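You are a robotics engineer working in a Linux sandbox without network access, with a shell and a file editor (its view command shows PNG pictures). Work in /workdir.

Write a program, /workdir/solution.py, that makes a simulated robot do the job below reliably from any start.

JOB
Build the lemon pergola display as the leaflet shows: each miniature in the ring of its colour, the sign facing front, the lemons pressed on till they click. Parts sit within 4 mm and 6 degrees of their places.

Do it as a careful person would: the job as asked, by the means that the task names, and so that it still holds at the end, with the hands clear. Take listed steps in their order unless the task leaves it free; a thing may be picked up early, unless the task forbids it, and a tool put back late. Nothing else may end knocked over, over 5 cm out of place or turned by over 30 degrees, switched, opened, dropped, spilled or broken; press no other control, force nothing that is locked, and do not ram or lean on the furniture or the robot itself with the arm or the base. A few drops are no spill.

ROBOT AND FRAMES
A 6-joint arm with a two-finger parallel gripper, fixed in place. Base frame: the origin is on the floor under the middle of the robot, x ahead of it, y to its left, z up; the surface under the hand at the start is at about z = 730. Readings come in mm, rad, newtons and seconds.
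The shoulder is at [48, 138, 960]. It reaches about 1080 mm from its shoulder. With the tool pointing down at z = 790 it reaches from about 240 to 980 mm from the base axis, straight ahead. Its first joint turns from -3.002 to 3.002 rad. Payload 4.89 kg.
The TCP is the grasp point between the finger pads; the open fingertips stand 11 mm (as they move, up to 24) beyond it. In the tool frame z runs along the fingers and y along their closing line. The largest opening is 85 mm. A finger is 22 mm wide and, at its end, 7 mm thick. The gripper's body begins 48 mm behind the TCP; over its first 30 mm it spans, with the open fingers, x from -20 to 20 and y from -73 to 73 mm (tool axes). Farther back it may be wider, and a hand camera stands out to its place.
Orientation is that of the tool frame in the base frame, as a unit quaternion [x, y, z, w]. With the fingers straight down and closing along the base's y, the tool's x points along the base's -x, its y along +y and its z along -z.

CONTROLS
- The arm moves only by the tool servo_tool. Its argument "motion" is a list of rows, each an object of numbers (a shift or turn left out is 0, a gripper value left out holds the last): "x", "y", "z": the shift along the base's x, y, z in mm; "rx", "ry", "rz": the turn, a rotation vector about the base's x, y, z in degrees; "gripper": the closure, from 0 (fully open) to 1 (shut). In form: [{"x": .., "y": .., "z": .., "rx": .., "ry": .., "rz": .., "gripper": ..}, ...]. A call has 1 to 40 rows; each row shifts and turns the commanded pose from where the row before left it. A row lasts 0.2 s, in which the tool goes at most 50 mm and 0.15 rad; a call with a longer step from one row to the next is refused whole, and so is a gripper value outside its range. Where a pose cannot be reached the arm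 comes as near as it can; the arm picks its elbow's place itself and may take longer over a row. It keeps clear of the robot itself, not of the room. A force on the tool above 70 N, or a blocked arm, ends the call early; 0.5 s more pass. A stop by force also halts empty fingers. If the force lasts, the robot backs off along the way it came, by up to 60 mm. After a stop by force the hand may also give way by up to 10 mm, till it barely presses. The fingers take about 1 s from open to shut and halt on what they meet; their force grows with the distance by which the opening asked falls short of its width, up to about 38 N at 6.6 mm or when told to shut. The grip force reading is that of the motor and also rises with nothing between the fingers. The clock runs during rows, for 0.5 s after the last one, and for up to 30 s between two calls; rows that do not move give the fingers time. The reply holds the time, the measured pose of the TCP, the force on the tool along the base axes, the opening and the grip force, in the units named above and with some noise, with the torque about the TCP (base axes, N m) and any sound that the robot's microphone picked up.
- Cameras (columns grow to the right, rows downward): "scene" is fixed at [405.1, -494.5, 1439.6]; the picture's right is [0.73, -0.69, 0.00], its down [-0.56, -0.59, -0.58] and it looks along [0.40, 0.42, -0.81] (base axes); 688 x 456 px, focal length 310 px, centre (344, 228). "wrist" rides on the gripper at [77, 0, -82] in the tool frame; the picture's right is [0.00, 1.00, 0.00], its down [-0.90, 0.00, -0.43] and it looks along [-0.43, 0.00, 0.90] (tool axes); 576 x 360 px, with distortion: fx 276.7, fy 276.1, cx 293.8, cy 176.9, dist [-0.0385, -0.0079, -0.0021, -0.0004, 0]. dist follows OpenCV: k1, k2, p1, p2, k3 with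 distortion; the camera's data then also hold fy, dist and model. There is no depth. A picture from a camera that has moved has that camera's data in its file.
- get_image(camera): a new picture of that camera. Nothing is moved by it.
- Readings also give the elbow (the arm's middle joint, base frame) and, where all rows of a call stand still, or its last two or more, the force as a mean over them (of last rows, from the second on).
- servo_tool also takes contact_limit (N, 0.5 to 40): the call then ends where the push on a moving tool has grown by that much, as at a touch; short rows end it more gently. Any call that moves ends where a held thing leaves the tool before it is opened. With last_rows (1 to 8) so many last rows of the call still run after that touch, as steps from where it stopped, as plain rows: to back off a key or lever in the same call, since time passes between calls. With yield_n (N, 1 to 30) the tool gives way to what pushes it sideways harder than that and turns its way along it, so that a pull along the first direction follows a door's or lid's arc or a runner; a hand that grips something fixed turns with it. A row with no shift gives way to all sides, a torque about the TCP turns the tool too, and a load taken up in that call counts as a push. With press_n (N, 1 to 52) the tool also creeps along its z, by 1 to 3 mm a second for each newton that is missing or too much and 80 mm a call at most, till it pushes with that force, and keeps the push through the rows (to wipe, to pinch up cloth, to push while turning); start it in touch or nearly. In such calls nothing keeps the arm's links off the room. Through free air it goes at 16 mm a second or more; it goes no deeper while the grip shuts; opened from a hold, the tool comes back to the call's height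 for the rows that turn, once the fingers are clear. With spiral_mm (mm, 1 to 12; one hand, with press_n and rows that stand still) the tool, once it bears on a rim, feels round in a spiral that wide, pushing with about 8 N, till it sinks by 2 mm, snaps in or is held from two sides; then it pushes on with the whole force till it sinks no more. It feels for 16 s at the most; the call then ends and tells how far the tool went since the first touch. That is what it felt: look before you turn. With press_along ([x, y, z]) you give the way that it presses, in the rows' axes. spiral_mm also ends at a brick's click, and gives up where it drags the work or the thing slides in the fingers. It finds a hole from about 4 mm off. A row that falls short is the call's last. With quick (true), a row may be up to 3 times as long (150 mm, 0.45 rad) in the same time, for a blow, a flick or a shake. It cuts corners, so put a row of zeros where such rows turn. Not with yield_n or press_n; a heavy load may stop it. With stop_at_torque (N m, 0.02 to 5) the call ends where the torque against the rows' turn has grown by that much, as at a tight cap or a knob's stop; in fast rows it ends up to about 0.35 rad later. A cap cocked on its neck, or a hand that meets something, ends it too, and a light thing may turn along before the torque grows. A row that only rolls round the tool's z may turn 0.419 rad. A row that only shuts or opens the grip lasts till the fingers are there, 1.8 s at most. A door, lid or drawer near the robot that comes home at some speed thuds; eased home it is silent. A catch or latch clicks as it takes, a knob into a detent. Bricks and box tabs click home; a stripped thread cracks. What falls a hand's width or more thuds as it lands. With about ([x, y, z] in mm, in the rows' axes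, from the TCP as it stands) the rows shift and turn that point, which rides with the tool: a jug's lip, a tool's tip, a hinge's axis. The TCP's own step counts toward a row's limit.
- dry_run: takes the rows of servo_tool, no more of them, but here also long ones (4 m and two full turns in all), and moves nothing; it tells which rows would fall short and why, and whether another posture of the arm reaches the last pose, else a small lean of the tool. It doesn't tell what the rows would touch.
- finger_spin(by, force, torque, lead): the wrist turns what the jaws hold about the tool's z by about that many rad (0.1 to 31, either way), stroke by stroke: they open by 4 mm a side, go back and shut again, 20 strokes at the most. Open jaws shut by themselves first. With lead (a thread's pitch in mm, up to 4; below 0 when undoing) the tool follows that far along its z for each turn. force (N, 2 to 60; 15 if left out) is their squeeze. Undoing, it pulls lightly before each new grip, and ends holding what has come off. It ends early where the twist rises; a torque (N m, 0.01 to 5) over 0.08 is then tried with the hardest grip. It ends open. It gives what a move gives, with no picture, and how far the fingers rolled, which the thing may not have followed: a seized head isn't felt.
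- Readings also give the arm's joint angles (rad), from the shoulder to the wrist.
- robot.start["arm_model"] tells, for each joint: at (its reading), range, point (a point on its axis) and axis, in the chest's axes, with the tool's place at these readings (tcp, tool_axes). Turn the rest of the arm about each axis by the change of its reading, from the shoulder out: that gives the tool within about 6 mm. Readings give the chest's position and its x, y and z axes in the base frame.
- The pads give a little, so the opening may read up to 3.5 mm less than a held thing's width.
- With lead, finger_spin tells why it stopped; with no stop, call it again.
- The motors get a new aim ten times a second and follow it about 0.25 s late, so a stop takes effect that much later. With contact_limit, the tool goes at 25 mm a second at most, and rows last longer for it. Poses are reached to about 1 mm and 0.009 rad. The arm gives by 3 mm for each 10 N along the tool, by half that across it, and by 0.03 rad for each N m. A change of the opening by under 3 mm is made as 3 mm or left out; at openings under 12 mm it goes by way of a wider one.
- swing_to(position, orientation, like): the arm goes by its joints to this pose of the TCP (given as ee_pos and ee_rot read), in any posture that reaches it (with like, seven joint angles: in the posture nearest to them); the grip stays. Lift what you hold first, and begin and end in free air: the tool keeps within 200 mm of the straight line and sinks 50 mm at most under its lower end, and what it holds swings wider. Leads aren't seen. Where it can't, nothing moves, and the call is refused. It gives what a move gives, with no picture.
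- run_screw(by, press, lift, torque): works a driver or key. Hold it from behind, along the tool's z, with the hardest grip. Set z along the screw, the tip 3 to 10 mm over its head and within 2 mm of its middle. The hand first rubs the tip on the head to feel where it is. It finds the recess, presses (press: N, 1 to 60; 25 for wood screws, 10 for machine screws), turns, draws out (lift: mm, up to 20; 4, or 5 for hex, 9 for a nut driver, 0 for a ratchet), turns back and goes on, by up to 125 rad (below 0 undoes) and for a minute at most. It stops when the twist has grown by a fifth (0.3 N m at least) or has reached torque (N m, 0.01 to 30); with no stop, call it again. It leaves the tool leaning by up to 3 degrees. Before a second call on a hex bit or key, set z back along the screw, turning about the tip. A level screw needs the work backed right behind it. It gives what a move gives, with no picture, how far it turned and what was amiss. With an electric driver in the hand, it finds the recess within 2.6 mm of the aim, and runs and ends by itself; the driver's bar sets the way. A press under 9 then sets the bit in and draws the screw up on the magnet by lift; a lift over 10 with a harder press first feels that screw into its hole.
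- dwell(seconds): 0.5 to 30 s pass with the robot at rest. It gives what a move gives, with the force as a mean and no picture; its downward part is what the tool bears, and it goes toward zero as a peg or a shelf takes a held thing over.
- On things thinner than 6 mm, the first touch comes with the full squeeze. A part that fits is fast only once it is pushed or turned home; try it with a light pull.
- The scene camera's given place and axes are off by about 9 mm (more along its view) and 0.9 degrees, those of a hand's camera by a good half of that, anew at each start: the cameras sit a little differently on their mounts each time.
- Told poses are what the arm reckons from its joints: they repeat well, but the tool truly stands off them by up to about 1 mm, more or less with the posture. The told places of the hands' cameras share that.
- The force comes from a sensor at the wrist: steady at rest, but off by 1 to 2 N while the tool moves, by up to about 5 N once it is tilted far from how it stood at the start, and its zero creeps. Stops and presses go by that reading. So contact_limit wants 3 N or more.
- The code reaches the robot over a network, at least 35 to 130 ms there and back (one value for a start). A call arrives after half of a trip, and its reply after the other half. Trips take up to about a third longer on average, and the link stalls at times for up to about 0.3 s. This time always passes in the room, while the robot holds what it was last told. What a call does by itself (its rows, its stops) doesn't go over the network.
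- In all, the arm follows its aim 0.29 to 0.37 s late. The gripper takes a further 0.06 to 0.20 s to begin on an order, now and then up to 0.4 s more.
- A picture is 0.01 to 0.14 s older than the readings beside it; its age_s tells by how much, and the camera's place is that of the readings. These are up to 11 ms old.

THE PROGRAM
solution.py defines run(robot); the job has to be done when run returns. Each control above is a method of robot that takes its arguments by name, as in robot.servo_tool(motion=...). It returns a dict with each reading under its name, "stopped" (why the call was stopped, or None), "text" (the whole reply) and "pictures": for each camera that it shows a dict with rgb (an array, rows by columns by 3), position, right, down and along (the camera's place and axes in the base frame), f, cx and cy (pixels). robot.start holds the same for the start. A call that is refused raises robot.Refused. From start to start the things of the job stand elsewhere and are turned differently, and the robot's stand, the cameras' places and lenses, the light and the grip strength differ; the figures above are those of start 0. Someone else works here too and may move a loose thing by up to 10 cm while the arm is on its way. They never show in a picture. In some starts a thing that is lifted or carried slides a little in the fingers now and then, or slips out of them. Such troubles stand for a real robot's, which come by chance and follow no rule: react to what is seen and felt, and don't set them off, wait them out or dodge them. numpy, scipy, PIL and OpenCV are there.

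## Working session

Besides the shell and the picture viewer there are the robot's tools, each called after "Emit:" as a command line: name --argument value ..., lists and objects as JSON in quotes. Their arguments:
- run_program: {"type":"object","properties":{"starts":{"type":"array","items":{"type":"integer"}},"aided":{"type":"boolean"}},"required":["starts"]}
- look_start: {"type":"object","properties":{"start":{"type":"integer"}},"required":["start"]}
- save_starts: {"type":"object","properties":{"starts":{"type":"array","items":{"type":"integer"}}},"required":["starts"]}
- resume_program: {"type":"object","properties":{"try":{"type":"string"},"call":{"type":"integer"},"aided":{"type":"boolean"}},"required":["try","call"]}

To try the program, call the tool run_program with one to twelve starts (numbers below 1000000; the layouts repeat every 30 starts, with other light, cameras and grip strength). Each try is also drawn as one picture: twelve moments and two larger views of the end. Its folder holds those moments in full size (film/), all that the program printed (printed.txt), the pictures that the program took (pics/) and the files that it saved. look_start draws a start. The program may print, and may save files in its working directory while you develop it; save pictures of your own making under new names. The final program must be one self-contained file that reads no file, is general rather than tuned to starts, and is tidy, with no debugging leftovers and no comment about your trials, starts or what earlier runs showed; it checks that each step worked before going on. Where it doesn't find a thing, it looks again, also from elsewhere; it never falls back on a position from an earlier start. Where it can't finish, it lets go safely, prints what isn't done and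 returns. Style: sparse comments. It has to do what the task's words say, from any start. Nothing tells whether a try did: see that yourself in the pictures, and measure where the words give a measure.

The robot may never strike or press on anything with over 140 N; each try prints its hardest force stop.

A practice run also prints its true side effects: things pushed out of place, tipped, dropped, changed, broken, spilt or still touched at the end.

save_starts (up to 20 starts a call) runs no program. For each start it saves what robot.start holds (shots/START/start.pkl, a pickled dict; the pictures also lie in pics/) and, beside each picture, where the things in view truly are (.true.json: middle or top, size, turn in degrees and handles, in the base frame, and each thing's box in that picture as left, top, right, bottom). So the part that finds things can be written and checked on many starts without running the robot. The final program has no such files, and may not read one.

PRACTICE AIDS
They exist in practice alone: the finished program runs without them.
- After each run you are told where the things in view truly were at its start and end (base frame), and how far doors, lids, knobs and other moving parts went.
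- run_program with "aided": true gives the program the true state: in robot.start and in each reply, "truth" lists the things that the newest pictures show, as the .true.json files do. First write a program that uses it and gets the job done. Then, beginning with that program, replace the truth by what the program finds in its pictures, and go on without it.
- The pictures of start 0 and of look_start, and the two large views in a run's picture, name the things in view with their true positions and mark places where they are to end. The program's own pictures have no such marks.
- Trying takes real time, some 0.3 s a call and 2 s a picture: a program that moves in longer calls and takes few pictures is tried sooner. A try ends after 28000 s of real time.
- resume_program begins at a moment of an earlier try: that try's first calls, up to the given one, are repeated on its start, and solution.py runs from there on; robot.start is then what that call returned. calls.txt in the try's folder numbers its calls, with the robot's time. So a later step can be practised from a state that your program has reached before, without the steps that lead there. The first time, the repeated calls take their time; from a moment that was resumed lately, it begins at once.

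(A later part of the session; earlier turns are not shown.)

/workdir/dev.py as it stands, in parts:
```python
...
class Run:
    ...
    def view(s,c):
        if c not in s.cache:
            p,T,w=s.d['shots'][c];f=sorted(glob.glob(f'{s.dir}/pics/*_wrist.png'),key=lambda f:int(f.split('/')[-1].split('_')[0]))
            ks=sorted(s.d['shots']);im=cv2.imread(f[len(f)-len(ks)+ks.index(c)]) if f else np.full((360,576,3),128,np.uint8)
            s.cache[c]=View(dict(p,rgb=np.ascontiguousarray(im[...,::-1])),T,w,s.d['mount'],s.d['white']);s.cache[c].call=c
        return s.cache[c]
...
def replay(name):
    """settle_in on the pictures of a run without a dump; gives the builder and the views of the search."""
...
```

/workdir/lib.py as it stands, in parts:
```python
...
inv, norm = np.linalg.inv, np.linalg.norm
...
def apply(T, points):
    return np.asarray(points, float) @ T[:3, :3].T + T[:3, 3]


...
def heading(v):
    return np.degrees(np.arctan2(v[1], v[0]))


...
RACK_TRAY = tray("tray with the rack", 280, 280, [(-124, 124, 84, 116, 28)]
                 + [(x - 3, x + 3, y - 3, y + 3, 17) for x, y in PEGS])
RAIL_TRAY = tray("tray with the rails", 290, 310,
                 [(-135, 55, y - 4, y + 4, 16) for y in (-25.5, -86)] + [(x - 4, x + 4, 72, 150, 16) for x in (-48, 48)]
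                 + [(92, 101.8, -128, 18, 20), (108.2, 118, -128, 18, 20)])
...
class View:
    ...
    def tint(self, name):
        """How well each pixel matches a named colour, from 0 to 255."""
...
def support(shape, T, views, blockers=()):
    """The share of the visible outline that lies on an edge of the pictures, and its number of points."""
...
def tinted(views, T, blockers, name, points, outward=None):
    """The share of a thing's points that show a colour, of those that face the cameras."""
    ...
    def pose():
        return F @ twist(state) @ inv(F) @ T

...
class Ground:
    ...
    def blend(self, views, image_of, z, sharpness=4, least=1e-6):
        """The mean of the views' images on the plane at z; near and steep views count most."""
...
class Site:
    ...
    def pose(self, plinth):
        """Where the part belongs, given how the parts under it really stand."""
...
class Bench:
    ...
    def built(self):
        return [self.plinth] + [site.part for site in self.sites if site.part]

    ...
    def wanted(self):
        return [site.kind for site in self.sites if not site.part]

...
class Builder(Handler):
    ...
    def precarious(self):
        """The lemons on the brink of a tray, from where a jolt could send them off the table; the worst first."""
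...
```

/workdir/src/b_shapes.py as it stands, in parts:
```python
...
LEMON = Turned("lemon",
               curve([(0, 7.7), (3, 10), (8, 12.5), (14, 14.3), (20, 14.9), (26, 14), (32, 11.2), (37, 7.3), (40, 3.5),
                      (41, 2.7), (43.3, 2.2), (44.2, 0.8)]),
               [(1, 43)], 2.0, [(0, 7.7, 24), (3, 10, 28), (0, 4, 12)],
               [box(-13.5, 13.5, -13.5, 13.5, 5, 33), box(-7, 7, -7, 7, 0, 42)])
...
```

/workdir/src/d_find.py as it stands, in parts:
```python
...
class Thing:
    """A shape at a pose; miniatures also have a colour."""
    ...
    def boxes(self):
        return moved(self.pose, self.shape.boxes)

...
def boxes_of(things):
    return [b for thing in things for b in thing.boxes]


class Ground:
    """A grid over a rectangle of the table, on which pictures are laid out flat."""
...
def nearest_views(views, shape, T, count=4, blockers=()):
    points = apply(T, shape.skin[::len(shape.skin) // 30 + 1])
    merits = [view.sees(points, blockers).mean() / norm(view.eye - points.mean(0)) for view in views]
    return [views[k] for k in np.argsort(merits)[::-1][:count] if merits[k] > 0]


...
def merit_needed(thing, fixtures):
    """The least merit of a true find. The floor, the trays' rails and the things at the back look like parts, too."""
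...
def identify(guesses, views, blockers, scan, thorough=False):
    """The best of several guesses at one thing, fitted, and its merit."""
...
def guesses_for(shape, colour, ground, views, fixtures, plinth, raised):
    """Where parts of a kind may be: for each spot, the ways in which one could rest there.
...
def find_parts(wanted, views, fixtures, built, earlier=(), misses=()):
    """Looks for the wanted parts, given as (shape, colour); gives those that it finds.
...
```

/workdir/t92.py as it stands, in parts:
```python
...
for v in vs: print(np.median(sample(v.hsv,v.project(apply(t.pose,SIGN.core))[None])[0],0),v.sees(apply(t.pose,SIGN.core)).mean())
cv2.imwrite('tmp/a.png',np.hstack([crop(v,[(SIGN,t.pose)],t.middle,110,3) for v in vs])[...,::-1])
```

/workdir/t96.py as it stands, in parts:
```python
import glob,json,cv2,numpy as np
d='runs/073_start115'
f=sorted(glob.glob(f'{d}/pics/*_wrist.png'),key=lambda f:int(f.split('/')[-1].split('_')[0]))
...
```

```bash
cd /workdir && sed -n 400,760p src/h_build.py
```

```text
            arm.creep(shift(z=site.sink + 3) @ T, foot)
        if shape is BEAM and not self.thread():
            return False

        def high():
            return (apply(arm.pose, foot) - apply(T, foot))[2]

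        def entered():
            return high() < (12 if shape is BEAM else site.sink - 2)

        def seated():
            return arm.clicks > clicks if shape is LEMON else high() < (0.8 if isinstance(shape, Turned) else 3.2)

        arm.push(5, high() + 8)
        note('lowered', 'high', high(), (apply(arm.pose, foot) - apply(T, foot))[:2], arm.reply["force"], arm.reply["wrist_torque"])  # DEV
        if not seated() and shape is not RAFTER and (entered() or shape in (BOTTLE, POST)):
            arm.push(11, high() + 10)
            note('pushed', 'high', high(), (apply(arm.pose, foot) - apply(T, foot))[:2], arm.reply["force"], arm.reply["wrist_torque"])  # DEV
        if not seated() and entered() and (isinstance(shape, Turned) or (attempt >= 2 and shape is not RAFTER)):
            arm.push(26 if shape in (BOTTLE, POST) else 18, high() + 15)
            note('pushed hard', 'high', high(), (apply(arm.pose, foot) - apply(T, foot))[:2], arm.reply["force"], arm.reply["wrist_torque"])  # DEV
        if shape is LEMON and not seated() and high() < 6:
            # It may be let go for a harder press only if it really is on the pin.
            part = refit(self.in_hand(), [self.look()], self.standing(), 6.0, 0.5)
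            return norm(part.pose[:3, 3] - apply(T, foot) - 2 * Z) < 4.5
        return seated() if shape is LEMON else -5 < high() < (5 if shape is BOTTLE else 3.2)

    def put(self, site, place):
        """Carries the held part over its place and works it in."""
        top = max(apply(t.pose, t.shape.skin)[:, 2].max() for t in self.built())
        for attempt in range(len(JOGS)):
            above = self.raised(place, place[2, 3] + top + 20 - apply(place, self.load())[:, 2].min())
            if self.sight(above) < 0.48 and site.shape is BEAM:
                raise Trouble("the beam has slid in the fingers")
            self.track([self.view])
            if self.insert(site, attempt) or not self.draw_out(site.sink + 14):
                return
            place = self.target(site)
        raise Trouble(f"the {self.held} does not go in")

    def press_home(self, site):
        """Presses on top of a part with the shut fingers, a lemon until it clicks."""
        arm, part = self.arm, site.part
        tall = part.shape.skin[:, 2].max()
        if not self.touch(part, apply(part.pose, (0, 0, tall))):
            return
        seated, clicks = apply(site.pose(self.plinth.pose), (0, 0, tall))[2], arm.clicks
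        note('touch', apply(arm.pose, fingertip(0) * Z)[2] - seated, arm.reply["force"])  # DEV
        for force in (20, 35, 50) if part.shape is LEMON else (20, 35):
            arm.send([arm.aim] * 6, press_n=force, press_along=[0, 0, -1])
            high = apply(arm.pose, fingertip(0) * Z)[2] - seated
            note('press', force, 'high', high, arm.reply["force"], arm.clicks - clicks)  # DEV
            if arm.clicks > clicks or (part.shape is not LEMON and high < 1):
                break
        self.lift_off()
        site.clicked = part.shape is LEMON and arm.clicks > clicks

    def bears(self, site):
        return any(site in other.on for other in self.sites if other.part)

    def judge(self, site, views, slack):
        """What the views tell of a placed part: "good", "high", "astray" or "gone"; None where they are unclear."""
        def credit(thing):
            """A clear outline counts even where a sheen hides the colour."""
            return max(merit_of(thing, views, blockers), support(shape, thing.pose, views, blockers)[0] - 0.25)

        part, shape = site.part, site.shape
        nominal, blockers = self.plinth.pose @ site.plan, self.standing(part)
        guesses = [(0, part.pose), (0.03, site.pose(self.plinth.pose))]
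        if not self.bears(site):
            guesses.append((0.06, shift(z=site.sink / 2) @ guesses[1][1]))
        if shape in (POST, BEAM):
            foot = placed(nominal, apply(self.plinth.pose, (*site.plan[:2, 3], -POST_SINK)))
            guesses += [(0.05, foot @ turn(X, lean) @ inv(foot) @ nominal) for lean in (-2.2, 2.2)]
            guesses += [(0.05, nominal @ shift(x)) for x in (-5, 5)]
        fits = [(doubt, refit(Thing(shape, T, part.colour), views, blockers, 3.0)) for doubt, T in guesses]
        seen = max(fits, key=lambda f: credit(f[1]) - f[0])[1]
        merit = credit(seen)
        T = nearest_variant(shape, seen.pose, nominal)
        off = seen.middle - apply(nominal, shape.middle)
        askew = np.degrees(norm(rotvec(T @ inv(nearest_variant(shape, nominal, T)))))
        note('measure', part, inv(self.plinth.pose)[:3, :3] @ off, askew, 'merit', merit, things=[seen], views=views)  # DEV
        if merit < shape.likely:
            shown = np.mean([view.sees(apply(part.pose, shape.core), blockers) for view in views])
            return "gone" if merit < 0.2 and shown > 0.4 else None
        part.pose = T
        cocked = shape is RAFTER and off[2] + 55 * abs(T[2, 0]) > slack + 1.3
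        in_line = norm(off[:2]) < (5 if site.on else 3) and askew < 4.8 and not cocked
        if site.clicked or (in_line and off[2] < slack):
            return "good"
        return "high" if shape is LEMON or (in_line and askew < 3 and shape is not RAFTER) else "astray"

    def confirm(self, site, slack=2.0):
        """Checks that the part sits in its place, and presses it home where it stands high."""
        views, verdict = [self.look()], None
        for presses in range(3):
            views.append(self.look_at(site.part, views))
            self.track(views[-2:])
            verdict = self.judge(site, views[-2:], slack if presses == 0 else 3.2)
            if site.shape is LEMON and not site.clicked and verdict != "gone":
                verdict = "high"
            if verdict == "high" and presses < 2:
                self.press_home(site)
                views = [self.look()]
            elif verdict:
                break
        site.doubtful = verdict != "good"
        if verdict and site.doubtful and not self.bears(site) and (site.shape is not LEMON or verdict == "gone"):
            self.loose.append(site.part)
            site.part, site.clicked = None, False
        if verdict == "gone":
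            raise Trouble(f"the {site} has fallen")

    def review(self):
        """Looks at the whole display from three sides, and near by at each part that does not seem right."""
        views = []
        for _ in range(3):
            views.append(self.look_at(Thing(DISPLAY, self.plinth.pose), views, 270))
        self.track(views)
        for site in self.sites:
            if site.doubtful or (not self.bears(site) and self.judge(site, views, 3.2) in ("astray", "gone")):
                self.look_at(site.part)
                self.confirm(site, 3.2)
            elif site.shape is BEAM:
                self.judge(site, views, 3.2)
        for site in self.sites:
            if site.shape is LEMON and site.leaning(self.plinth.pose):
                self.true_up(site)

    def direct(self, thing, site):
        """The plan that takes a part straight to its place, or None."""
        if thing.kind == site.kind and not quarter_of(thing) and not self.lying_on(thing):
            goals = variants(site.shape, site.pose(self.plinth.pose))
            return self.plan(thing, goals, site.sink + 15, bound=24 if on_end(thing) else 16)
        return None

    def choose(self, site):
        """The loose part to take next: one that lies in the site's way, or else the handiest one for it."""
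        def cost(thing):
            return -1 if on_end(thing) else (self.direct(thing, site) or [99])[0]

        room = np.vstack([apply(shift(z=z) @ site.pose(self.plinth.pose), site.shape.skin) for z in (0, 15, 30)])
        things = ([t for t in self.loose if gap(t.boxes, room) < 1]
                  or [t for t in self.loose if t.kind == site.kind])
        if not things:
            raise Trouble(f"no {Thing(site.shape, None, site.colour)} is to be seen")
        return min(things, key=cost)

    def stopovers(self, thing, site):
        """Sets of poses in which to leave a part, first those from which it can go on to the site."""
        def handy(poses, goals, bound, held_as=0):
            holds = [hold for hold in holds_for(shape, held_as) if self.best_pose(
                [(hold.cost + 1, T @ hold.tool) for T in goals], hold.opening, boxes, site.sink + 15, bound)[0] < bound]
            return (T for T in poses
                    if all(self.effort(Thing(shape, shift(x) @ T), boxes, bound, holds, 0) < bound for x in (roll, 0)))

        shape, quarter, boxes = thing.shape, quarter_of(thing), self.obstacles(thing)
        turns = [turn(Y, tilt) for tilt in {BOTTLE: (0, 90), LEMON: (0, 103), POST: (90,)}.get(shape, ())]
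        turns, roll = turns or [turn(X, 90 * quarter)], 0 if shape is SIGN else 20
        places = variants(shape, site.pose(self.plinth.pose))
        # A part that lies on the wrong face is stood on its end, where it can be taken from another side.
        if thing.kind == site.kind and shape is SIGN:
            stands = [self.plinth.pose @ T for T in ON_END[:4]]
            stands = [T for T in stands if norm(rotvec(T @ inv(thing.pose))) > 0.5]
            if quarter % 2 == 0 or abs(thing.pose[2, 2]) < 0.1:
                yield from (handy(stands, places, 14), stands)
            yield handy(self.free_places(thing, turns[0]), stands, 12, quarter)
        elif thing.kind == site.kind:
            for R in [turn(Y, 90)] if quarter else turns:
                poses = handy(self.free_places(thing, R)[:360], places, 9)
                yield chain.from_iterable(variants(shape, T) for T in poses) if quarter else poses
        for R in turns:
            yield self.free_places(thing, R)

    def to_come(self, thing):
        """The boxes of the parts that are yet to be placed, up to the last one of a thing's kind."""
        last = max(k for k, site in enumerate(self.sites) if site.shape is thing.shape)
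        return boxes_of(Thing(site.shape, self.plinth.pose @ site.plan)
                        for site in self.sites[:last + 1] if not site.part)

    def staging(self, thing, site):
        """The plan that takes a part to a stopover, or None."""
        if self.effort(thing, self.obstacles(thing)) >= 30:
            return None
        plans = []
        for goals in self.stopovers(thing, site):
            plans += filter(None, [self.plan(thing, list(islice(goals, 96)), LIFT, 35, later=self.to_come(thing))])
            if plans and (plans[-1][0] < 16 or thing.shape is not LEMON):
                break
        return min(plans, key=lambda plan: plan[0], default=None)

    def precarious(self):
        """The lemons on the brink of a tray, from where a jolt could send them off the table; the worst first."""
        def brink(thing):
            inside = [t.shape.boxes[0][1] - np.abs(apply(inv(t.pose), thing.middle)) for t in self.fixtures[2:]]
            return abs(max(room[:2].min() for room in inside) - 2)

        front = self.fixtures[0].pose[0, 3] + 200
        lemons = [t for t in self.loose if t.shape is LEMON and prone(t) and t.middle[0] < front]
        return sorted((t for t in lemons if brink(t) < 10), key=brink)

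    def urgent(self, site):
        """A loose part to move first: it may roll away, or would be hard to take once more of the display stands."""
        for thing in [] if site.shape is LEMON else self.precarious():
            if self.staging(thing, site):
                return thing
        boxes = self.obstacles(*self.loose)
        for thing in self.loose:
            later = self.effort(thing, boxes + self.to_come(thing))
            if later > 15 or (later > 8 and self.effort(thing, boxes) < later - 5):
                note('hemmed in', thing, thing.middle, later)  # DEV
                if not self.lying_on(thing) and self.staging(thing, site):
                    return thing
        return None

    def rearrange(self, thing, site, views):
        """Moves a part that can't go straight to its place, or else one that is in its way."""
        crowded = self.effort(thing, self.obstacles(*self.loose)) < 30
        for other in self.lying_on(thing) or [thing] + self.neighbours(thing, 40 if crowded else 8)[:3]:
            if other is not thing or self.view is not views[-1]:
                views = self.inspect(other)
            plan = self.staging(other, site)
            if plan:
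                _, hold, pick, place = plan
                note('stage', other, plan[0], 'tilts', angle(pick[:3, 2], -Z), angle(place[:3, 2], -Z), 'open', hold.opening, hold.tool[:3, 3], 'to', place[:3, 3])  # DEV
                self.pick(other, hold, pick, views)
                goal = Thing(other.shape, place @ inv(hold.tool))
                return (self.stand_in_slot if goal.shape is SIGN and on_end(goal) else self.set_down)(goal.pose)
        if isinstance(thing.shape, Turned) or np.ptp(apply(thing.pose, thing.shape.skin)[:, 2]) > 40:
            raise Trouble(f"the {thing} can't be taken")
        return self.slide(thing)

    def gauge(self, site):
        """Measures anew what a site rests on, since that has some play; gives the views of each part."""
        seen, views = {}, None
        for below in site.on:
            if below.shape is POST or not views:
                spot = below.part if below.shape is POST else Thing(site.shape, site.pose(self.plinth.pose))
                views = self.look_twice(spot)
                self.track(views)
            seen[below] = views
            if self.judge(below, views, 3.2) in ("gone", "high"):
                self.confirm(below, 3.2)
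            if not below.part:
                raise Trouble(f"the {below} has come loose")
        return seen

    def true_up(self, site):
        """Measures the posts or beams under a site, and draws one that leans back into line."""
        for turns_left in (2, 1, 0):
            views = self.gauge(site)
            below = site.leaning(self.plinth.pose)
            note('gauge', (inv(self.plinth.pose)[:2, :3] @ np.subtract(*site.bearings(self.plinth.pose)).T).T.ravel(), 'STRAIGHTEN' if below else '')  # DEV
            plan = below and turns_left and self.plan(below.part, variants(below.shape, below.part.pose), 10, 0, 12)
            if not plan:
                return
            self.seize(below.part, plan[1], plan[2], views[below])
            straight = nearest_variant(below.shape, self.plinth.pose @ below.plan, self.in_hand().pose)
            goal = straight @ inv(self.held.pose)
            goal[2, 3] = self.arm.pose[2, 3]
            self.arm.go(goal, 1.5, contact_limit=8)
            self.arm.creep(goal, 15 * Z)
            note('straightened', self.arm.reply['stopped'], self.arm.reply['force'])  # DEV
            below.part = self.release()

    def advance(self, site):
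        """Fills a site, or prepares for that."""
        thing = self.urgent(site)
        if thing:
            return self.rearrange(thing, site, self.inspect(thing))
        if site.on:
            self.true_up(site)
        thing = self.choose(site)
        views = self.inspect(thing)
        plan = self.direct(thing, site)
        if plan is None:
            return self.rearrange(thing, site, views)
        _, hold, pick, place = plan
        note('plan', plan[0], 'tilts', angle(pick[:3, 2], -Z), angle(place[:3, 2], -Z), 'open', hold.opening, hold.tool[:3, 3])  # DEV
        self.pick(thing, hold, pick, views)
        clicks = self.arm.clicks
        self.put(site, place)
        site.part, site.clicked = self.release(), site.shape is LEMON and self.arm.clicks > clicks
        self.confirm(site)

    def let_go(self):
        """Puts a part that is still in the fingers back where it came from, or else on a bare spot."""
        if self.holding():
            level = placed(settled(Thing(self.held.shape, self.origin)).pose, 0)
            for goal in [self.origin] + self.free_places(self.in_hand(), level)[:12]:
                with suppress(Trouble):
                    return self.set_down(goal)
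            if self.holding():
                self.arm.push(4, 400)
                self.loose.append(self.release())
        self.held = None

    def build(self):
        """Works until all sites are filled and looked over, or one step has failed too often."""
        tries, lost = Counter(), False
        while True:
            site = next((site for site in self.sites if not site.part), None)
            tries[site] += 1
            if tries[site] > (12 if site else 3):
                return
            try:
                if lost:
                    self.let_go()
                    self.survey()
                    lost = False
                checkpoint(self)  # DEV
                self.hold = None
                if site:
                    self.advance(site)
                else:
                    self.review()
                    if not self.wanted():
                        return
            except Trouble as trouble:
                note('TROUBLE', trouble); self.troubles += 1  # DEV
                if self.troubles > MAX_TROUBLES: return  # DEV
                print(f"Looking again: {trouble}.")
                self.trouble, lost = trouble, True
                self.failed[self.hold] += 1

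    def stand_back(self):
        with suppress(Trouble):
            self.let_go()
            self.travel(placed(downward(), apply(self.fixtures[0].pose, (20, 60, 330))), 85)


def run(robot):
    builder = Builder(robot)
    builder.troubles = 0  # DEV
    try:
        builder.settle_in()
    except Trouble as trouble:
        print(f"Nothing is built: {trouble}.")
        return
    builder.build()
    builder.stand_back()
    for site in builder.sites:
        if site.part and site.doubtful:
            print(f"Not sure: the {site} may not sit right.")
    missing = Counter(str(Thing(shape, None, colour)) for shape, colour in builder.wanted())
    if missing:
        print(f"Not placed: {', '.join(f'{count} x {name}' for name, count in missing.items())}; {builder.trouble}.")
    else:
        print("All parts are placed.")


MAX_TROUBLES = 7  # DEV
```

```bash
cd /workdir && grep -n "LEMON" src/b_shapes.py; cat t92.py; echo ----; cat t93.py; cat > t97.py <<'E'
from dev import *
b,views=replay('073_start115')
print('white',b.arm.white)
L=find_parts([(LEMON,None)]*4,views,b.fixtures,b.built())
print([t.middle for t in L])
table=b.fixtures[0].pose[:3,3];print(table)
ground=Ground(table[:2]-[30,600],table[:2]+[640,600],2.0)
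known=boxes_of(b.built());trays=boxes_of(b.fixtures[2:])
for poses in guesses_for(LEMON,None,ground,views,b.fixtures,b.plinth,0):
    near=nearest_views(views,LEMON,poses[0],4,known)
    t,m=identify([Thing(LEMON,T) for T in poses],near,known+trays,9.)
    print(t.middle,'merit %.2f need %.2f'%(m,merit_needed(t,b.fixtures)),[views.index(v) for v in near],'sup',np.array([support(LEMON,t.pose,[v],known+trays)[0] for v in near]),'tint',np.array([tinted([v],t.pose,known+trays,'yellow',LEMON.core) for v in near]))
ims=[]
for k in (0,12,13):
    v=views[k];ims.append(np.hstack([v.rgb,np.dstack([v.tint('yellow')]*3)]))
cv2.imwrite('tmp/a.png',np.vstack(ims)[...,::-1])
E
python3 t97.py
```

```text
124:LEMON = Turned("lemon",
133:LEMON.describe("yellow", np.vstack([circle(0, 0, z, r, 8)[0] for z, r in ((12, 10), (20, 12), (28, 10), (35, 5))]),
135:               [(0.2, "green", *LEMON.band([2.2])), (-0.9, "green", *LEMON.band([34, 37, 39]))])
137:PRINTED_LEMONS = "yellow", np.array([(x, -2.6, z) for x in (-48, 54) for z in (21, 23.5, 26)]), -Y
from dev import *
import lib,sys
b,views=replay(sys.argv[1]);print(len(views),[(str(t),t.pose[:2,3].round(),round(heading(t.pose[:,0]))) for t in b.fixtures])
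old=lib.identify
def idn(*a,**k):
    t,m=old(*a,**k)
    if t.shape in (SIGN,BEAM) and m>0.1: print('  ',t,t.middle,round(angle(t.pose[:3,2],Z)),round(m,2),round(merit_needed(t,b.fixtures),2), 'sup',round(support(t.shape,t.pose,a[1],a[2])[0],2),'tint',round(tinted(a[1],t.pose,a[2],t.shape.tint,t.shape.core),2))
    return t,m
lib.identify=idn
f=find_parts(b.wanted(),views,b.fixtures,b.built());print(len(f),[(str(t),t.middle) for t in f if t.shape in (SIGN,BEAM)])
T=b.fixtures[3].pose@IN_HOLDER[0];vs=nearest_views(views,SIGN,T);t,m=old([Thing(SIGN,b.fixtures[3].pose@T) for T in IN_HOLDER],vs,boxes_of(b.fixtures[2:]),9.)
for v in vs: print(np.median(sample(v.hsv,v.project(apply(t.pose,SIGN.core))[None])[0],0),v.sees(apply(t.pose,SIGN.core)).mean())
cv2.imwrite('tmp/a.png',np.hstack([crop(v,[(SIGN,t.pose)],t.middle,110,3) for v in vs])[...,::-1])
----
from dev import *
import lib,sys,os
old=lib.identify;C=[]
def idn(*a,**k):
    t,m=old(*a,**k);C.append((t,m));return t,m
lib.identify=idn
for pat in sys.argv[1].split():
  for d in sorted(glob.glob(f'runs/{pat}*')):
    name=d[5:];C.clear()
    if os.path.exists(d+'/dump.pkl'):
        r=Run(name);ck=min(r.d['ck']);b=r.builder(ck);views=[r.view(k) for k in sorted(r.d['shots']) if k<=29]
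    else: b,views=replay(name)
    L=find_parts(b.wanted(),views,b.fixtures,b.built());o=[]
    for t in L:
        if t.merit-merit_needed(t,b.fixtures)<0.12: o.append(f'weak {t} {t.middle.round()} {t.merit:.2f}')
    seen=list(L)
    for t,m in sorted(C,key=lambda c:-c[1]):
        if m-merit_needed(t,b.fixtures)>0.1 and all(norm(t.middle-u.middle)>8 for u in seen) and not overlaps(t,boxes_of(L)):
            seen.append(t);core=apply(t.pose,t.shape.middle+0.6*(t.shape.skin-t.shape.middle))
            o.append(f'LOST {t} {t.middle.round()} {m:.2f} depth {np.quantile(distances(boxes_of([*b.fixtures,b.plinth]),core),.08):.1f}')
    print(name,len(L),'; '.join(o),flush=True)
white [238.  223.5 210.5]
[array([460.61, 141.13, 753.7 ]), array([473.39, 237.89, 753.19]), array([493.3 , 350.91, 753.11])]
[398.45 -43.15 730.07]
[932.04 271.9  751.41] merit 0.35 need 0.50 [10, 11, 9] sup [0.3  0.36 0.34] tint [0.74 0.72 0.53]
[1014.11  345.87  749.7 ] merit 0.17 need 0.54 [11, 10, 9] sup [0.17 0.24 0.25] tint [0.53 0.55 0.79]
[460.61 141.13 753.7 ] merit 0.40 need 0.34 [13, 12, 2, 0] sup [0.64 0.57 0.46 0.53] tint [0.45 0.81 0.54 0.41]
[988.44 424.89 753.14] merit 0.16 need 0.54 [11, 9, 2] sup [0.23 0.33 0.01] tint [0.47 0.58 0.  ]
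[473.39 237.89 753.19] merit 0.38 need 0.34 [13, 12, 0] sup [0.73 0.56 0.62] tint [0.39 0.54 0.6 ]
[1036.09  437.26  734.03] merit 0.06 need 0.54 [11, 9] sup [0.31 0.19] tint [0.59 0.12]
[587.5  222.01 780.23] merit 0.26 need 0.34 [10, 13, 11, 12] sup [0.28 0.32 0.22 0.2 ] tint [0.65 0.91 0.95 0.92]
[964.62 287.6  743.32] merit 0.12 need 0.54 [10, 11, 8] sup [0.16 0.23 0.01] tint [0.6  0.41 0.  ]
[493.3  350.91 753.11] merit 0.29 need 0.34 [12, 13, 0] sup [0.78 0.67 0.  ] tint [0.36 0.5  0.  ]
```

View /workdir/tmp/a.png

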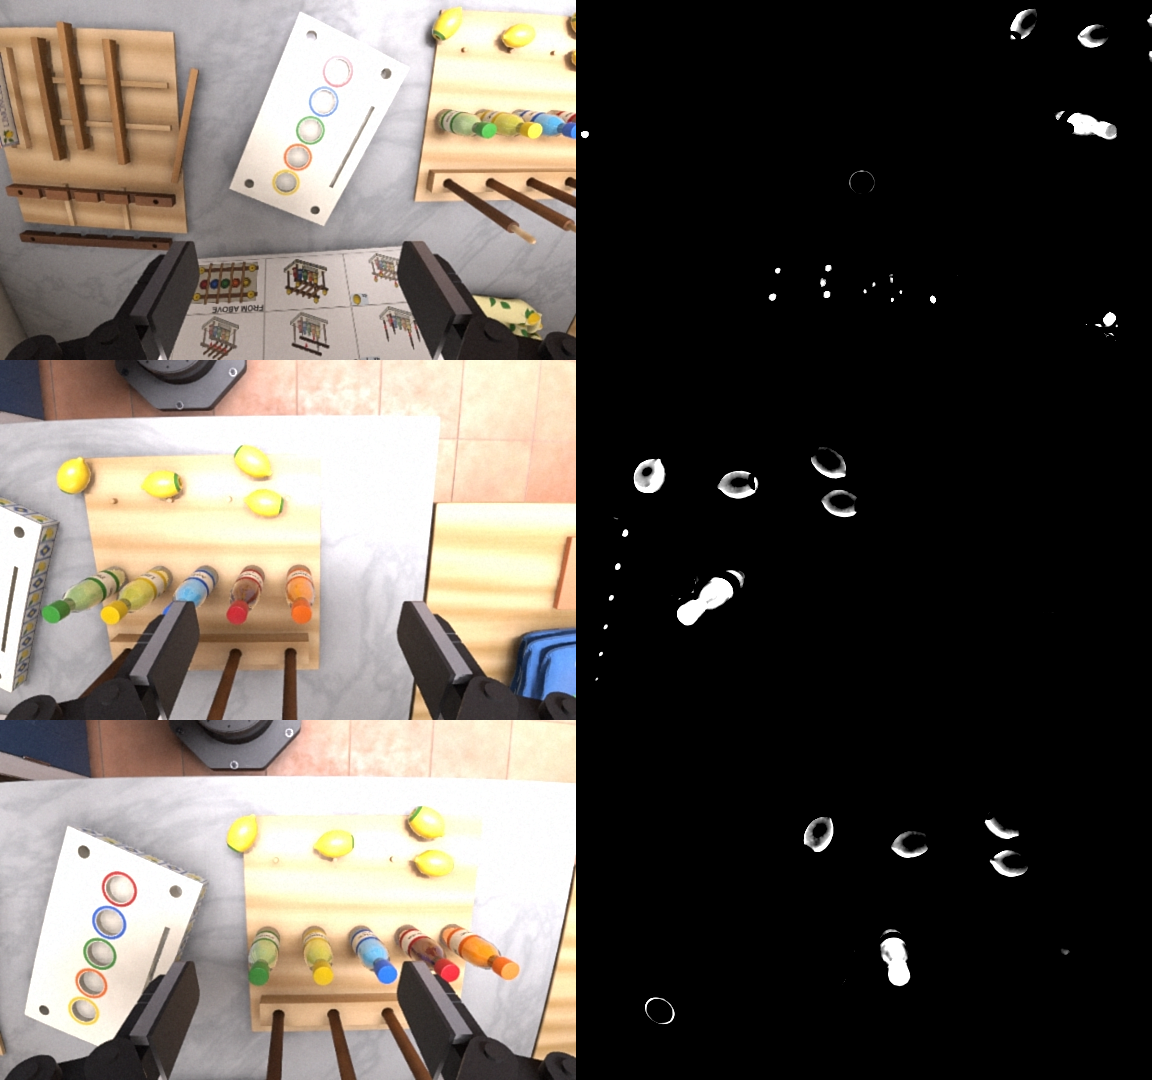

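```bash
cd /workdir && cat > t98.py <<'E'
from dev import *
b,views=replay('073_start115')
b.loose=find_parts(b.wanted(),views,b.fixtures,b.built())
for t in b.loose:
    if t.shape is LEMON:
        print(t.middle,[f.shape.boxes[0][1][:2]-np.abs(apply(inv(f.pose),t.middle))[:2] for f in b.fixtures[2:3]],t.pose[:3,2])
print([t.middle for t in b.precarious()])
E
python3 t98.py; for r in 058_start25 059_start25 060_start25 068_start85 048_start55; do echo $r; grep -n "inspect\|stage\|hemmed" runs/$r/printed.txt | head -4 | cut -c1-170; done; sed -n 120,137p src/b_shapes.py; cat par.sh; nproc; ls runs | wc -l
```

```text
[460.61 141.13 753.7 ] [array([-361.96,  -35.29])] [-0.82  0.56  0.11]
[473.39 237.89 753.19] [array([-459.33,  -28.58])] [ 0.11 -0.99  0.05]
[493.3  350.91 753.11] [array([-573.38,  -15.78])] [-0.17 -0.98  0.05]
[]
058_start25
059_start25
060_start25
068_start85
048_start55
              [(0, 6.75, 20), (156.8, 6.75, 24), (186, 2.2, 8)],
              [box(-6.7, 6.7, -6.7, 6.7, 0, 156), box(-3.7, 3.7, -3.7, 3.7, 156, 186)])
PIN = Turned("pin", [(156.9, 3.7), (184, 3.7), (186, 2.2)], [(161, 185)], 2.0, [(186, 2.2, 8)], [])
# A lemon's frame lies in the mouth of its socket.
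LEMON = Turned("lemon",
               curve([(0, 7.7), (3, 10), (8, 12.5), (14, 14.3), (20, 14.9), (26, 14), (32, 11.2), (37, 7.3), (40, 3.5),
                      (41, 2.7), (43.3, 2.2), (44.2, 0.8)]),
               [(1, 43)], 2.0, [(0, 7.7, 24), (3, 10, 28), (0, 4, 12)],
               [box(-13.5, 13.5, -13.5, 13.5, 5, 33), box(-7, 7, -7, 7, 0, 42)])

BOTTLE.describe(None, circle(0, 0, 93, 6, 8)[0], 0.33, (0.004, 0.004, 0))
POST.describe("brown", line((0, 0, 30), (0, 0, 150))[0], 0.45, (0.06, 0.06, 0), [shift(z=-29.2) @ turn(Y, 180)],
              [(0.15, "pine", line((0, 0, 161), (0, 0, 184), 3)[0])])
LEMON.describe("yellow", np.vstack([circle(0, 0, z, r, 8)[0] for z, r in ((12, 10), (20, 12), (28, 10), (35, 5))]),
               0.34, (0.08, 0.08, 0), [turn(Y, 180)],
               [(0.2, "green", *LEMON.band([2.2])), (-0.9, "green", *LEMON.band([34, 37, 39]))])
SIGN_BACK = "clay", np.vstack([line((-55, 2.6, z), (55, 2.6, z))[0] for z in (14, 28)]), Y
PRINTED_LEMONS = "yellow", np.array([(x, -2.6, z) for x in (-48, 54) for z in (21, 23.5, 26)]), -Y
export OMP_NUM_THREADS=1 OPENBLAS_NUM_THREADS=1
python3 -c "import dev"
python3 $1 "$2" $4 > tmp/o1 2>&1 & (sleep 1; python3 $1 "$3" $4 >tmp/o2 2>&1); wait; cat tmp/o1 tmp/o2
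2
175
```

```bash
cd /workdir && grep -n "TRAY" src/b_shapes.py; sed -n 150,185p src/b_shapes.py; cat > t99.py <<'E'
from dev import *
import lib,sys
old=lib.fit
def f2(shape,T,*a,**k):
    r=old(shape,T,*a,**k)
    if shape in (RACK_TRAY,RAIL_TRAY): print(shape.name,T[:2,3],round(heading(T[:,0])),'->',r[0][:2,3],round(heading(r[0][:,0])),round(r[1],2))
    return r
lib.fit=f2
b,views=replay(sys.argv[1])
near=b.plinth.pose[:3,3];z=730
ground = Ground(near[:2] - [400, 800], near[:2] + [520, 800], 4.0)
image = ground.blend(views, lambda view: view.log, z)
warm=image[...,0]-image[...,2]
front, middle = b.fixtures[0].pose[:2, 3]
top = (ground.xy[..., 0] > front) & (np.abs(ground.xy[..., 1] - middle) < 595)
w=top*np.clip(warm-np.median(warm[top]),0,.25)*4
im=np.vstack([np.clip(np.exp(image)*200,0,255),np.dstack([w*255]*3)]).astype(np.uint8)
cv2.imwrite('tmp/a.png',cv2.resize(im[...,::-1],None,fx=2,fy=2))
E
python3 t99.py 073_start115
```

```text
91:TABLE_Z, PLINTH_HEIGHT, TRAY_HEIGHT = 730.0, 28.0, 8.0
148:    solids = [(-width / 2, width / 2, -depth / 2, depth / 2, TRAY_HEIGHT)] + fittings
153:IN_HOLDER = [shift(105, -55, TRAY_HEIGHT + 5) @ turn(Z, -90) @ turn(X, lean) @ shift(z=-5) for lean in (0, -5, 5)]
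156:RACK_TRAY = tray("tray with the rack", 280, 280, [(-124, 124, 84, 116, 28)]
158:RAIL_TRAY = tray("tray with the rails", 290, 310,


PEGS, SOCKETS = ([(x, y) for x in (-102, -34, 34, 102)] for y in (-91, 100))
IN_HOLDER = [shift(105, -55, TRAY_HEIGHT + 5) @ turn(Z, -90) @ turn(X, lean) @ shift(z=-5) for lean in (0, -5, 5)]
ON_END = [shift(0, SLOT_Y, -5) @ turn(X, lean) @ shift(z=60) @ turn(Z, yaw) @ turn(Y, end) @ shift(*-SIGN.middle)
          for lean, yaw, end in product((0, -7, 7), (0, 180), (90, -90))]
RACK_TRAY = tray("tray with the rack", 280, 280, [(-124, 124, 84, 116, 28)]
                 + [(x - 3, x + 3, y - 3, y + 3, 17) for x, y in PEGS])
RAIL_TRAY = tray("tray with the rails", 290, 310,
                 [(-135, 55, y - 4, y + 4, 16) for y in (-25.5, -86)] + [(x - 4, x + 4, 72, 150, 16) for x in (-48, 48)]
                 + [(92, 101.8, -128, 18, 20), (108.2, 118, -128, 18, 20)])
# The table's frame lies in the middle of its front edge. Walls stand to its right and behind it,
# a door stands out from the right wall, and another table adjoins it on the left.
TABLE = Block("table", [box(0, 780, -600, 600, -60, 0)], lid(0, 780, -600, 600, 0, 30))
ROOM = [box(-1200, 900, -800, -595, -800, 1400), box(740, 900, -800, 1400, -800, 1400),
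        box(-1200, -98, -800, -480, -800, 1400), box(0, 780, 600, 1400, -60, 60)]
# The robot's stand and foot, counted from its shoulder.
STAND = [box(-400, 130, -200, 200, -960, -162), box(-80, 80, -80, 80, -162, 0)]
SLANT = shift(z=5) @ turn(X, -30)
LEAFLET = Block("leaflet", moved(SLANT, [box(-210, 210, 0, 10, 0, 305)]) + [box(-210, 210, 10, 170, 0, 10)],
                [line(*apply(SLANT, ends), 12) for ends in ([(-210, 0, 0), (210, 0, 0)], [(-210, 0, 0), (-210, 0, 200)],
                                                            [(210, 0, 0), (210, 0, 200)])])


# ---------------------------------------------------------------- the hand

CAMERA_AT = np.array([77.0, 0.0, -82.0])


def fingertip(opening):
    """How far the fingertips stand beyond the TCP."""
    return np.sqrt(56.8 ** 2 - (opening / 2 - 5.4) ** 2) - 32.0


@lru_cache(maxsize=None)
def hand_boxes(opening):
tray with the rack [ 600.47 -376.  ] 175 -> [ 604.37 -370.87] 176 0.3
tray with the rack [ 600.47 -376.  ] -95 -> [ 584.22 -378.8 ] -94 0.31
tray with the rack [ 600.47 -376.  ] -5 -> [ 603.77 -380.12] -4 0.3
tray with the rack [ 600.47 -376.  ] 85 -> [ 604.18 -370.81] 86 0.32
tray with the rack [680.47 276.  ] 175 -> [670.77 278.36] -180 0.18
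tray with the rack [680.47 276.  ] -95 -> [671.07 278.53] -89 0.23
tray with the rack [680.47 276.  ] -5 -> [671.11 278.49] 0 0.18
tray with the rack [680.47 276.  ] 85 -> [670.48 278.54] 90 0.19
tray with the rack [1088.47  348.  ] 80 -> [1094.23  373.46] 78 0.2
tray with the rack [1088.47  348.  ] 170 -> [1079.88  371.21] 170 0.19
tray with the rack [1088.47  348.  ] -100 -> [1080.24  349.75] -103 0.27
tray with the rack [1088.47  348.  ] -10 -> [1074.62  339.16] -10 0.27
tray with the rails [ 600.47 -376.  ] 175 -> [ 626.63 -402.14] 176 0.21
tray with the rails [ 600.47 -376.  ] -95 -> [ 618.78 -376.31] -94 0.62
tray with the rails [ 600.47 -376.  ] -5 -> [ 627.36 -387.34] -3 0.31
tray with the rails [ 600.47 -376.  ] 85 -> [ 618.56 -376.39] 87 0.34
tray with the rails [680.47 276.  ] 175 -> [679.22 293.57] -180 0.15
tray with the rails [680.47 276.  ] -95 -> [691.61 283.95] -90 0.16
tray with the rails [680.47 276.  ] -5 -> [689.3  293.87] 0 0.12
tray with the rails [680.47 276.  ] 85 -> [695.83 282.09] 90 0.15
tray with the rails [1088.47  348.  ] 80 -> [1092.69  348.61] 78 0.25
tray with the rails [1088.47  348.  ] 170 -> [1080.8   343.35] 169 0.24
tray with the rails [1088.47  348.  ] -100 -> [1085.01  358.28] -97 0.22
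tray with the rails [1088.47  348.  ] -10 -> [1083.58  371.91] -9 0.23
```

View /workdir/tmp/a.png

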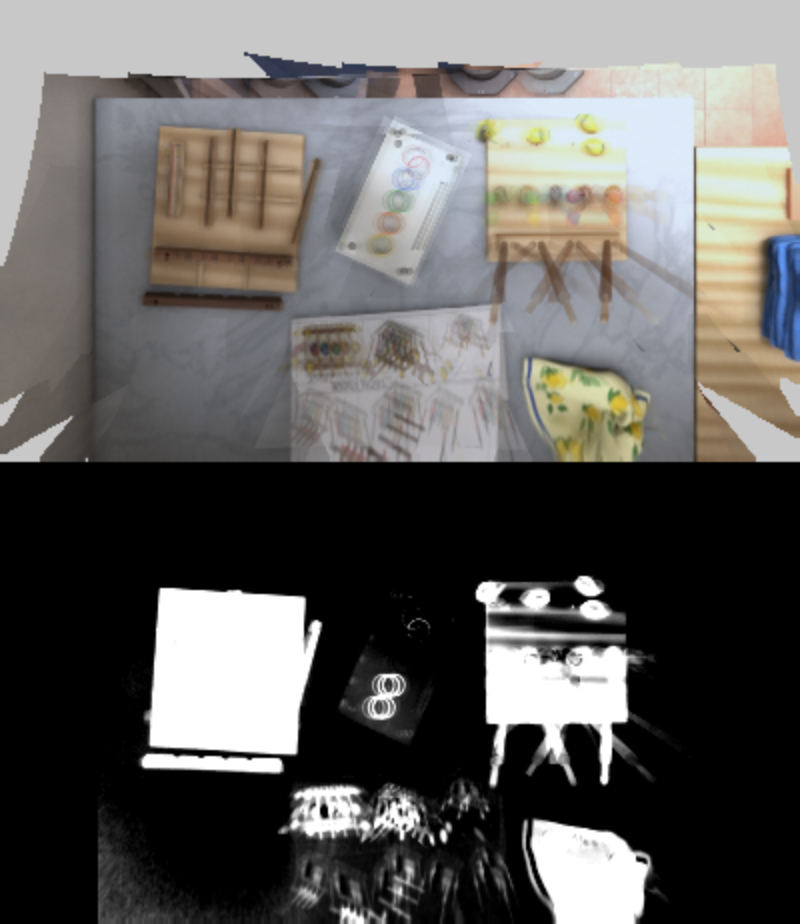

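Emit:
save_starts --starts '[115,200,201,202,203,204,205,206,207,208,209,210,211,212,213,214,215,216,217,218]'

```text
shots/115: start.pkl, pics/000_scene.true.json, pics/000_wrist.true.json
shots/200: start.pkl, pics/000_scene.true.json, pics/000_wrist.true.json
shots/201: start.pkl, pics/000_scene.true.json, pics/000_wrist.true.json
shots/202: start.pkl, pics/000_scene.true.json, pics/000_wrist.true.json
shots/203: start.pkl, pics/000_scene.true.json, pics/000_wrist.true.json
shots/204: start.pkl, pics/000_scene.true.json, pics/000_wrist.true.json
shots/205: start.pkl, pics/000_scene.true.json, pics/000_wrist.true.json
shots/206: start.pkl, pics/000_scene.true.json, pics/000_wrist.true.json
shots/207: start.pkl, pics/000_scene.true.json, pics/000_wrist.true.json
shots/208: start.pkl, pics/000_scene.true.json, pics/000_wrist.true.json
shots/209: start.pkl, pics/000_scene.true.json, pics/000_wrist.true.json
shots/210: start.pkl, pics/000_scene.true.json, pics/000_wrist.true.json
shots/211: start.pkl, pics/000_scene.true.json, pics/000_wrist.true.json
shots/212: start.pkl, pics/000_scene.true.json, pics/000_wrist.true.json
shots/213: start.pkl, pics/000_scene.true.json, pics/000_wrist.true.json
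shots/214: start.pkl, pics/000_scene.true.json, pics/000_wrist.true.json
shots/215: start.pkl, pics/000_scene.true.json, pics/000_wrist.true.json
shots/216: start.pkl, pics/000_scene.true.json, pics/000_wrist.true.json
shots/217: start.pkl, pics/000_scene.true.json, pics/000_wrist.true.json
shots/218: start.pkl, pics/000_scene.true.json, pics/000_wrist.true.json
```

```bash
cd /workdir; ls shots | tr '\n' ' '; ls shots/115 shots/115/*; df -h . | tail -1; for d in runs/*; do n=$(ls $d/pics 2>/dev/null | wc -l); [ $n -gt 40 ] && echo -n "${d#runs/}$([ -f $d/dump.pkl ] && echo '*') "; done; cat src/z_dev.py | head -30; cat mk.py
```

```text
0 1 115 2 200 201 202 203 204 205 206 207 208 209 210 211 212 213 214 215 216 217 218 3 4 5 6 7 8 9 shots/115/start.pkl

shots/115:
pics
start.pkl

shots/115/pics:
000_scene.json
000_scene.png
000_scene.true.json
000_wrist.json
000_wrist.png
000_wrist.true.json
/dev/vda        252G  7.7G   74G  10% /
039_start23* 044_start25* 045_start25* 047_start28* 047_start29* 047_start41* 047_start47* 047_start55* 047_start56* 048_start55* 049_start47* 050_start30* 050_start31* 050_start32* 050_start33* 050_start34* 050_start35* 051_start36* 051_start40* 051_start43* 051_start44* 052_start37* 052_start38* 052_start39* 052_start42* 052_start45* 052_start46* 053_start48* 053_start49* 053_start50* 053_start51* 053_start52* 053_start53* 054_start25* 057_start25* 059_start25* 060_start25* 061_start1* 061_start12* 061_start24* 061_start27* 061_start4* 061_start8* 062_start12* 064_start14* 064_start19* 064_start2* 064_start24* 064_start5* 064_start9* 068_start54* 068_start57* 068_start58* 068_start59* 068_start85* 068_start86* 069_start60 069_start61 069_start62 069_start63 069_start64 069_start65 070_start66 070_start67 070_start68 070_start69 070_start70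 070_start71 071_start72 071_start73 071_start74 071_start75 071_start76 071_start77 072_start78 072_start79 072_start80 072_start81 072_start82 072_start83 073_start115 073_start116 073_start84 073_start87 073_start88 073_start89 

# ------- dev harness
import pickle, time, traceback, os
LOG = []
class Proxy:
    def __init__(self, robot, calls=0):
        self.r, self.start, self.Refused, self.calls = robot, robot.start, robot.Refused, calls
    def __getattr__(self, name):
        f = getattr(self.r, name)
        def call(**k):
            out = f(**k); self.calls += 1
            if 't' in out: NOW[0] = out['t']
            for l in out['text'].split('\n'):
                if any(w in l for w in ('sound', 'heard', 'click', 'thud')) and name != 'get_image': note('SOUND', l)
            return out
        return call
NOW = [0.0]; ROBOT = [None]
def fmt(x):
    if isinstance(x, (float, np.floating)): return f'{x:.2f}'
    if isinstance(x, (np.ndarray, list, tuple)): return '[' + ' '.join(f'{v:.1f}' if isinstance(v, (float, np.floating)) and not isinstance(x, tuple) else fmt(v) for v in x) + ']'
    return str(x)
def note(*a, things=(), views=()):
    text = f'{ROBOT[0].calls:4d} {NOW[0]:6.1f} ' + ' '.join(fmt(x) for x in a)
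    open('log.txt', 'a').write(text + '\n')
    if views: LOG.append((text, [(t.shape.name, t.pose.copy(), t.colour) for t in things], [v.call for v in views]))
SHOTS = {}
def _look(self):
    picture = self.robot.get_image(camera="wrist")["pictures"]["wrist"]
    v = View(picture, self.pose, self.opening, self.mount, self.white); v.call = self.robot.calls
"""mk.py [final | RUN CALL]"""
import sys,glob,re
lib=''.join(open(f).read() for f in sorted(glob.glob('/workdir/src/[a-y]_*.py')))
if sys.argv[1:]==['final']:
    out=''.join(l for l in lib.splitlines(True) if '# DEV' not in l).rstrip()+'\n'
else:
    res=(sys.argv[1],int(sys.argv[2]),int(sys.argv[-1])) if len(sys.argv)>2 else None
    out=lib+open('/workdir/src/z_dev.py').read()+f'RESUME = {res!r}\n'
compile(out,'solution.py','exec');open('/workdir/solution.py','w').write(out);print(len(out.splitlines()),'lines')
```

Emit:
save_starts --starts '[219,220,221,222,223,224,225,226,227,228,229,230,231,232,233,234,235,236,237,238]'

```text
shots/219: start.pkl, pics/000_scene.true.json, pics/000_wrist.true.json
shots/220: start.pkl, pics/000_scene.true.json, pics/000_wrist.true.json
shots/221: start.pkl, pics/000_scene.true.json, pics/000_wrist.true.json
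shots/222: start.pkl, pics/000_scene.true.json, pics/000_wrist.true.json
shots/223: start.pkl, pics/000_scene.true.json, pics/000_wrist.true.json
shots/224: start.pkl, pics/000_scene.true.json, pics/000_wrist.true.json
shots/225: start.pkl, pics/000_scene.true.json, pics/000_wrist.true.json
shots/226: start.pkl, pics/000_scene.true.json, pics/000_wrist.true.json
shots/227: start.pkl, pics/000_scene.true.json, pics/000_wrist.true.json
shots/228: start.pkl, pics/000_scene.true.json, pics/000_wrist.true.json
shots/229: start.pkl, pics/000_scene.true.json, pics/000_wrist.true.json
shots/230: start.pkl, pics/000_scene.true.json, pics/000_wrist.true.json
shots/231: start.pkl, pics/000_scene.true.json, pics/000_wrist.true.json
shots/232: start.pkl, pics/000_scene.true.json, pics/000_wrist.true.json
shots/233: start.pkl, pics/000_scene.true.json, pics/000_wrist.true.json
shots/234: start.pkl, pics/000_scene.true.json, pics/000_wrist.true.json
shots/235: start.pkl, pics/000_scene.true.json, pics/000_wrist.true.json
shots/236: start.pkl, pics/000_scene.true.json, pics/000_wrist.true.json
shots/237: start.pkl, pics/000_scene.true.json, pics/000_wrist.true.json
shots/238: start.pkl, pics/000_scene.true.json, pics/000_wrist.true.json
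```

Emit:
save_starts --starts '[239,240,241,242,243,244,245,246,247,248,249,250,251,252,253,254,255,256,257,258]'

```text
shots/239: start.pkl, pics/000_scene.true.json, pics/000_wrist.true.json
shots/240: start.pkl, pics/000_scene.true.json, pics/000_wrist.true.json
shots/241: start.pkl, pics/000_scene.true.json, pics/000_wrist.true.json
shots/242: start.pkl, pics/000_scene.true.json, pics/000_wrist.true.json
shots/243: start.pkl, pics/000_scene.true.json, pics/000_wrist.true.json
shots/244: start.pkl, pics/000_scene.true.json, pics/000_wrist.true.json
shots/245: start.pkl, pics/000_scene.true.json, pics/000_wrist.true.json
shots/246: start.pkl, pics/000_scene.true.json, pics/000_wrist.true.json
shots/247: start.pkl, pics/000_scene.true.json, pics/000_wrist.true.json
shots/248: start.pkl, pics/000_scene.true.json, pics/000_wrist.true.json
shots/249: start.pkl, pics/000_scene.true.json, pics/000_wrist.true.json
shots/250: start.pkl, pics/000_scene.true.json, pics/000_wrist.true.json
shots/251: start.pkl, pics/000_scene.true.json, pics/000_wrist.true.json
shots/252: start.pkl, pics/000_scene.true.json, pics/000_wrist.true.json
shots/253: start.pkl, pics/000_scene.true.json, pics/000_wrist.true.json
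shots/254: start.pkl, pics/000_scene.true.json, pics/000_wrist.true.json
shots/255: start.pkl, pics/000_scene.true.json, pics/000_wrist.true.json
shots/256: start.pkl, pics/000_scene.true.json, pics/000_wrist.true.json
shots/257: start.pkl, pics/000_scene.true.json, pics/000_wrist.true.json
shots/258: start.pkl, pics/000_scene.true.json, pics/000_wrist.true.json
```

Emit:
save_starts --starts '[259,260,261,262,263,264,265,266,267,268,269,270,271,272,273,274,275,276,277,278]'

```text
shots/259: start.pkl, pics/000_scene.true.json, pics/000_wrist.true.json
shots/260: start.pkl, pics/000_scene.true.json, pics/000_wrist.true.json
shots/261: start.pkl, pics/000_scene.true.json, pics/000_wrist.true.json
shots/262: start.pkl, pics/000_scene.true.json, pics/000_wrist.true.json
shots/263: start.pkl, pics/000_scene.true.json, pics/000_wrist.true.json
shots/264: start.pkl, pics/000_scene.true.json, pics/000_wrist.true.json
shots/265: start.pkl, pics/000_scene.true.json, pics/000_wrist.true.json
shots/266: start.pkl, pics/000_scene.true.json, pics/000_wrist.true.json
shots/267: start.pkl, pics/000_scene.true.json, pics/000_wrist.true.json
shots/268: start.pkl, pics/000_scene.true.json, pics/000_wrist.true.json
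shots/269: start.pkl, pics/000_scene.true.json, pics/000_wrist.true.json
shots/270: start.pkl, pics/000_scene.true.json, pics/000_wrist.true.json
shots/271: start.pkl, pics/000_scene.true.json, pics/000_wrist.true.json
shots/272: start.pkl, pics/000_scene.true.json, pics/000_wrist.true.json
shots/273: start.pkl, pics/000_scene.true.json, pics/000_wrist.true.json
shots/274: start.pkl, pics/000_scene.true.json, pics/000_wrist.true.json
shots/275: start.pkl, pics/000_scene.true.json, pics/000_wrist.true.json
shots/276: start.pkl, pics/000_scene.true.json, pics/000_wrist.true.json
shots/277: start.pkl, pics/000_scene.true.json, pics/000_wrist.true.json
shots/278: start.pkl, pics/000_scene.true.json, pics/000_wrist.true.json
```

Emit:
save_starts --starts '[279,280,281,282,283,284,285,286,287,288,289,290,291,292,293,294,295,296,297,298]'

```text
shots/279: start.pkl, pics/000_scene.true.json, pics/000_wrist.true.json
shots/280: start.pkl, pics/000_scene.true.json, pics/000_wrist.true.json
shots/281: start.pkl, pics/000_scene.true.json, pics/000_wrist.true.json
shots/282: start.pkl, pics/000_scene.true.json, pics/000_wrist.true.json
shots/283: start.pkl, pics/000_scene.true.json, pics/000_wrist.true.json
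shots/284: start.pkl, pics/000_scene.true.json, pics/000_wrist.true.json
shots/285: start.pkl, pics/000_scene.true.json, pics/000_wrist.true.json
shots/286: start.pkl, pics/000_scene.true.json, pics/000_wrist.true.json
shots/287: start.pkl, pics/000_scene.true.json, pics/000_wrist.true.json
shots/288: start.pkl, pics/000_scene.true.json, pics/000_wrist.true.json
shots/289: start.pkl, pics/000_scene.true.json, pics/000_wrist.true.json
shots/290: start.pkl, pics/000_scene.true.json, pics/000_wrist.true.json
shots/291: start.pkl, pics/000_scene.true.json, pics/000_wrist.true.json
shots/292: start.pkl, pics/000_scene.true.json, pics/000_wrist.true.json
shots/293: start.pkl, pics/000_scene.true.json, pics/000_wrist.true.json
shots/294: start.pkl, pics/000_scene.true.json, pics/000_wrist.true.json
shots/295: start.pkl, pics/000_scene.true.json, pics/000_wrist.true.json
shots/296: start.pkl, pics/000_scene.true.json, pics/000_wrist.true.json
shots/297: start.pkl, pics/000_scene.true.json, pics/000_wrist.true.json
shots/298: start.pkl, pics/000_scene.true.json, pics/000_wrist.true.json
```

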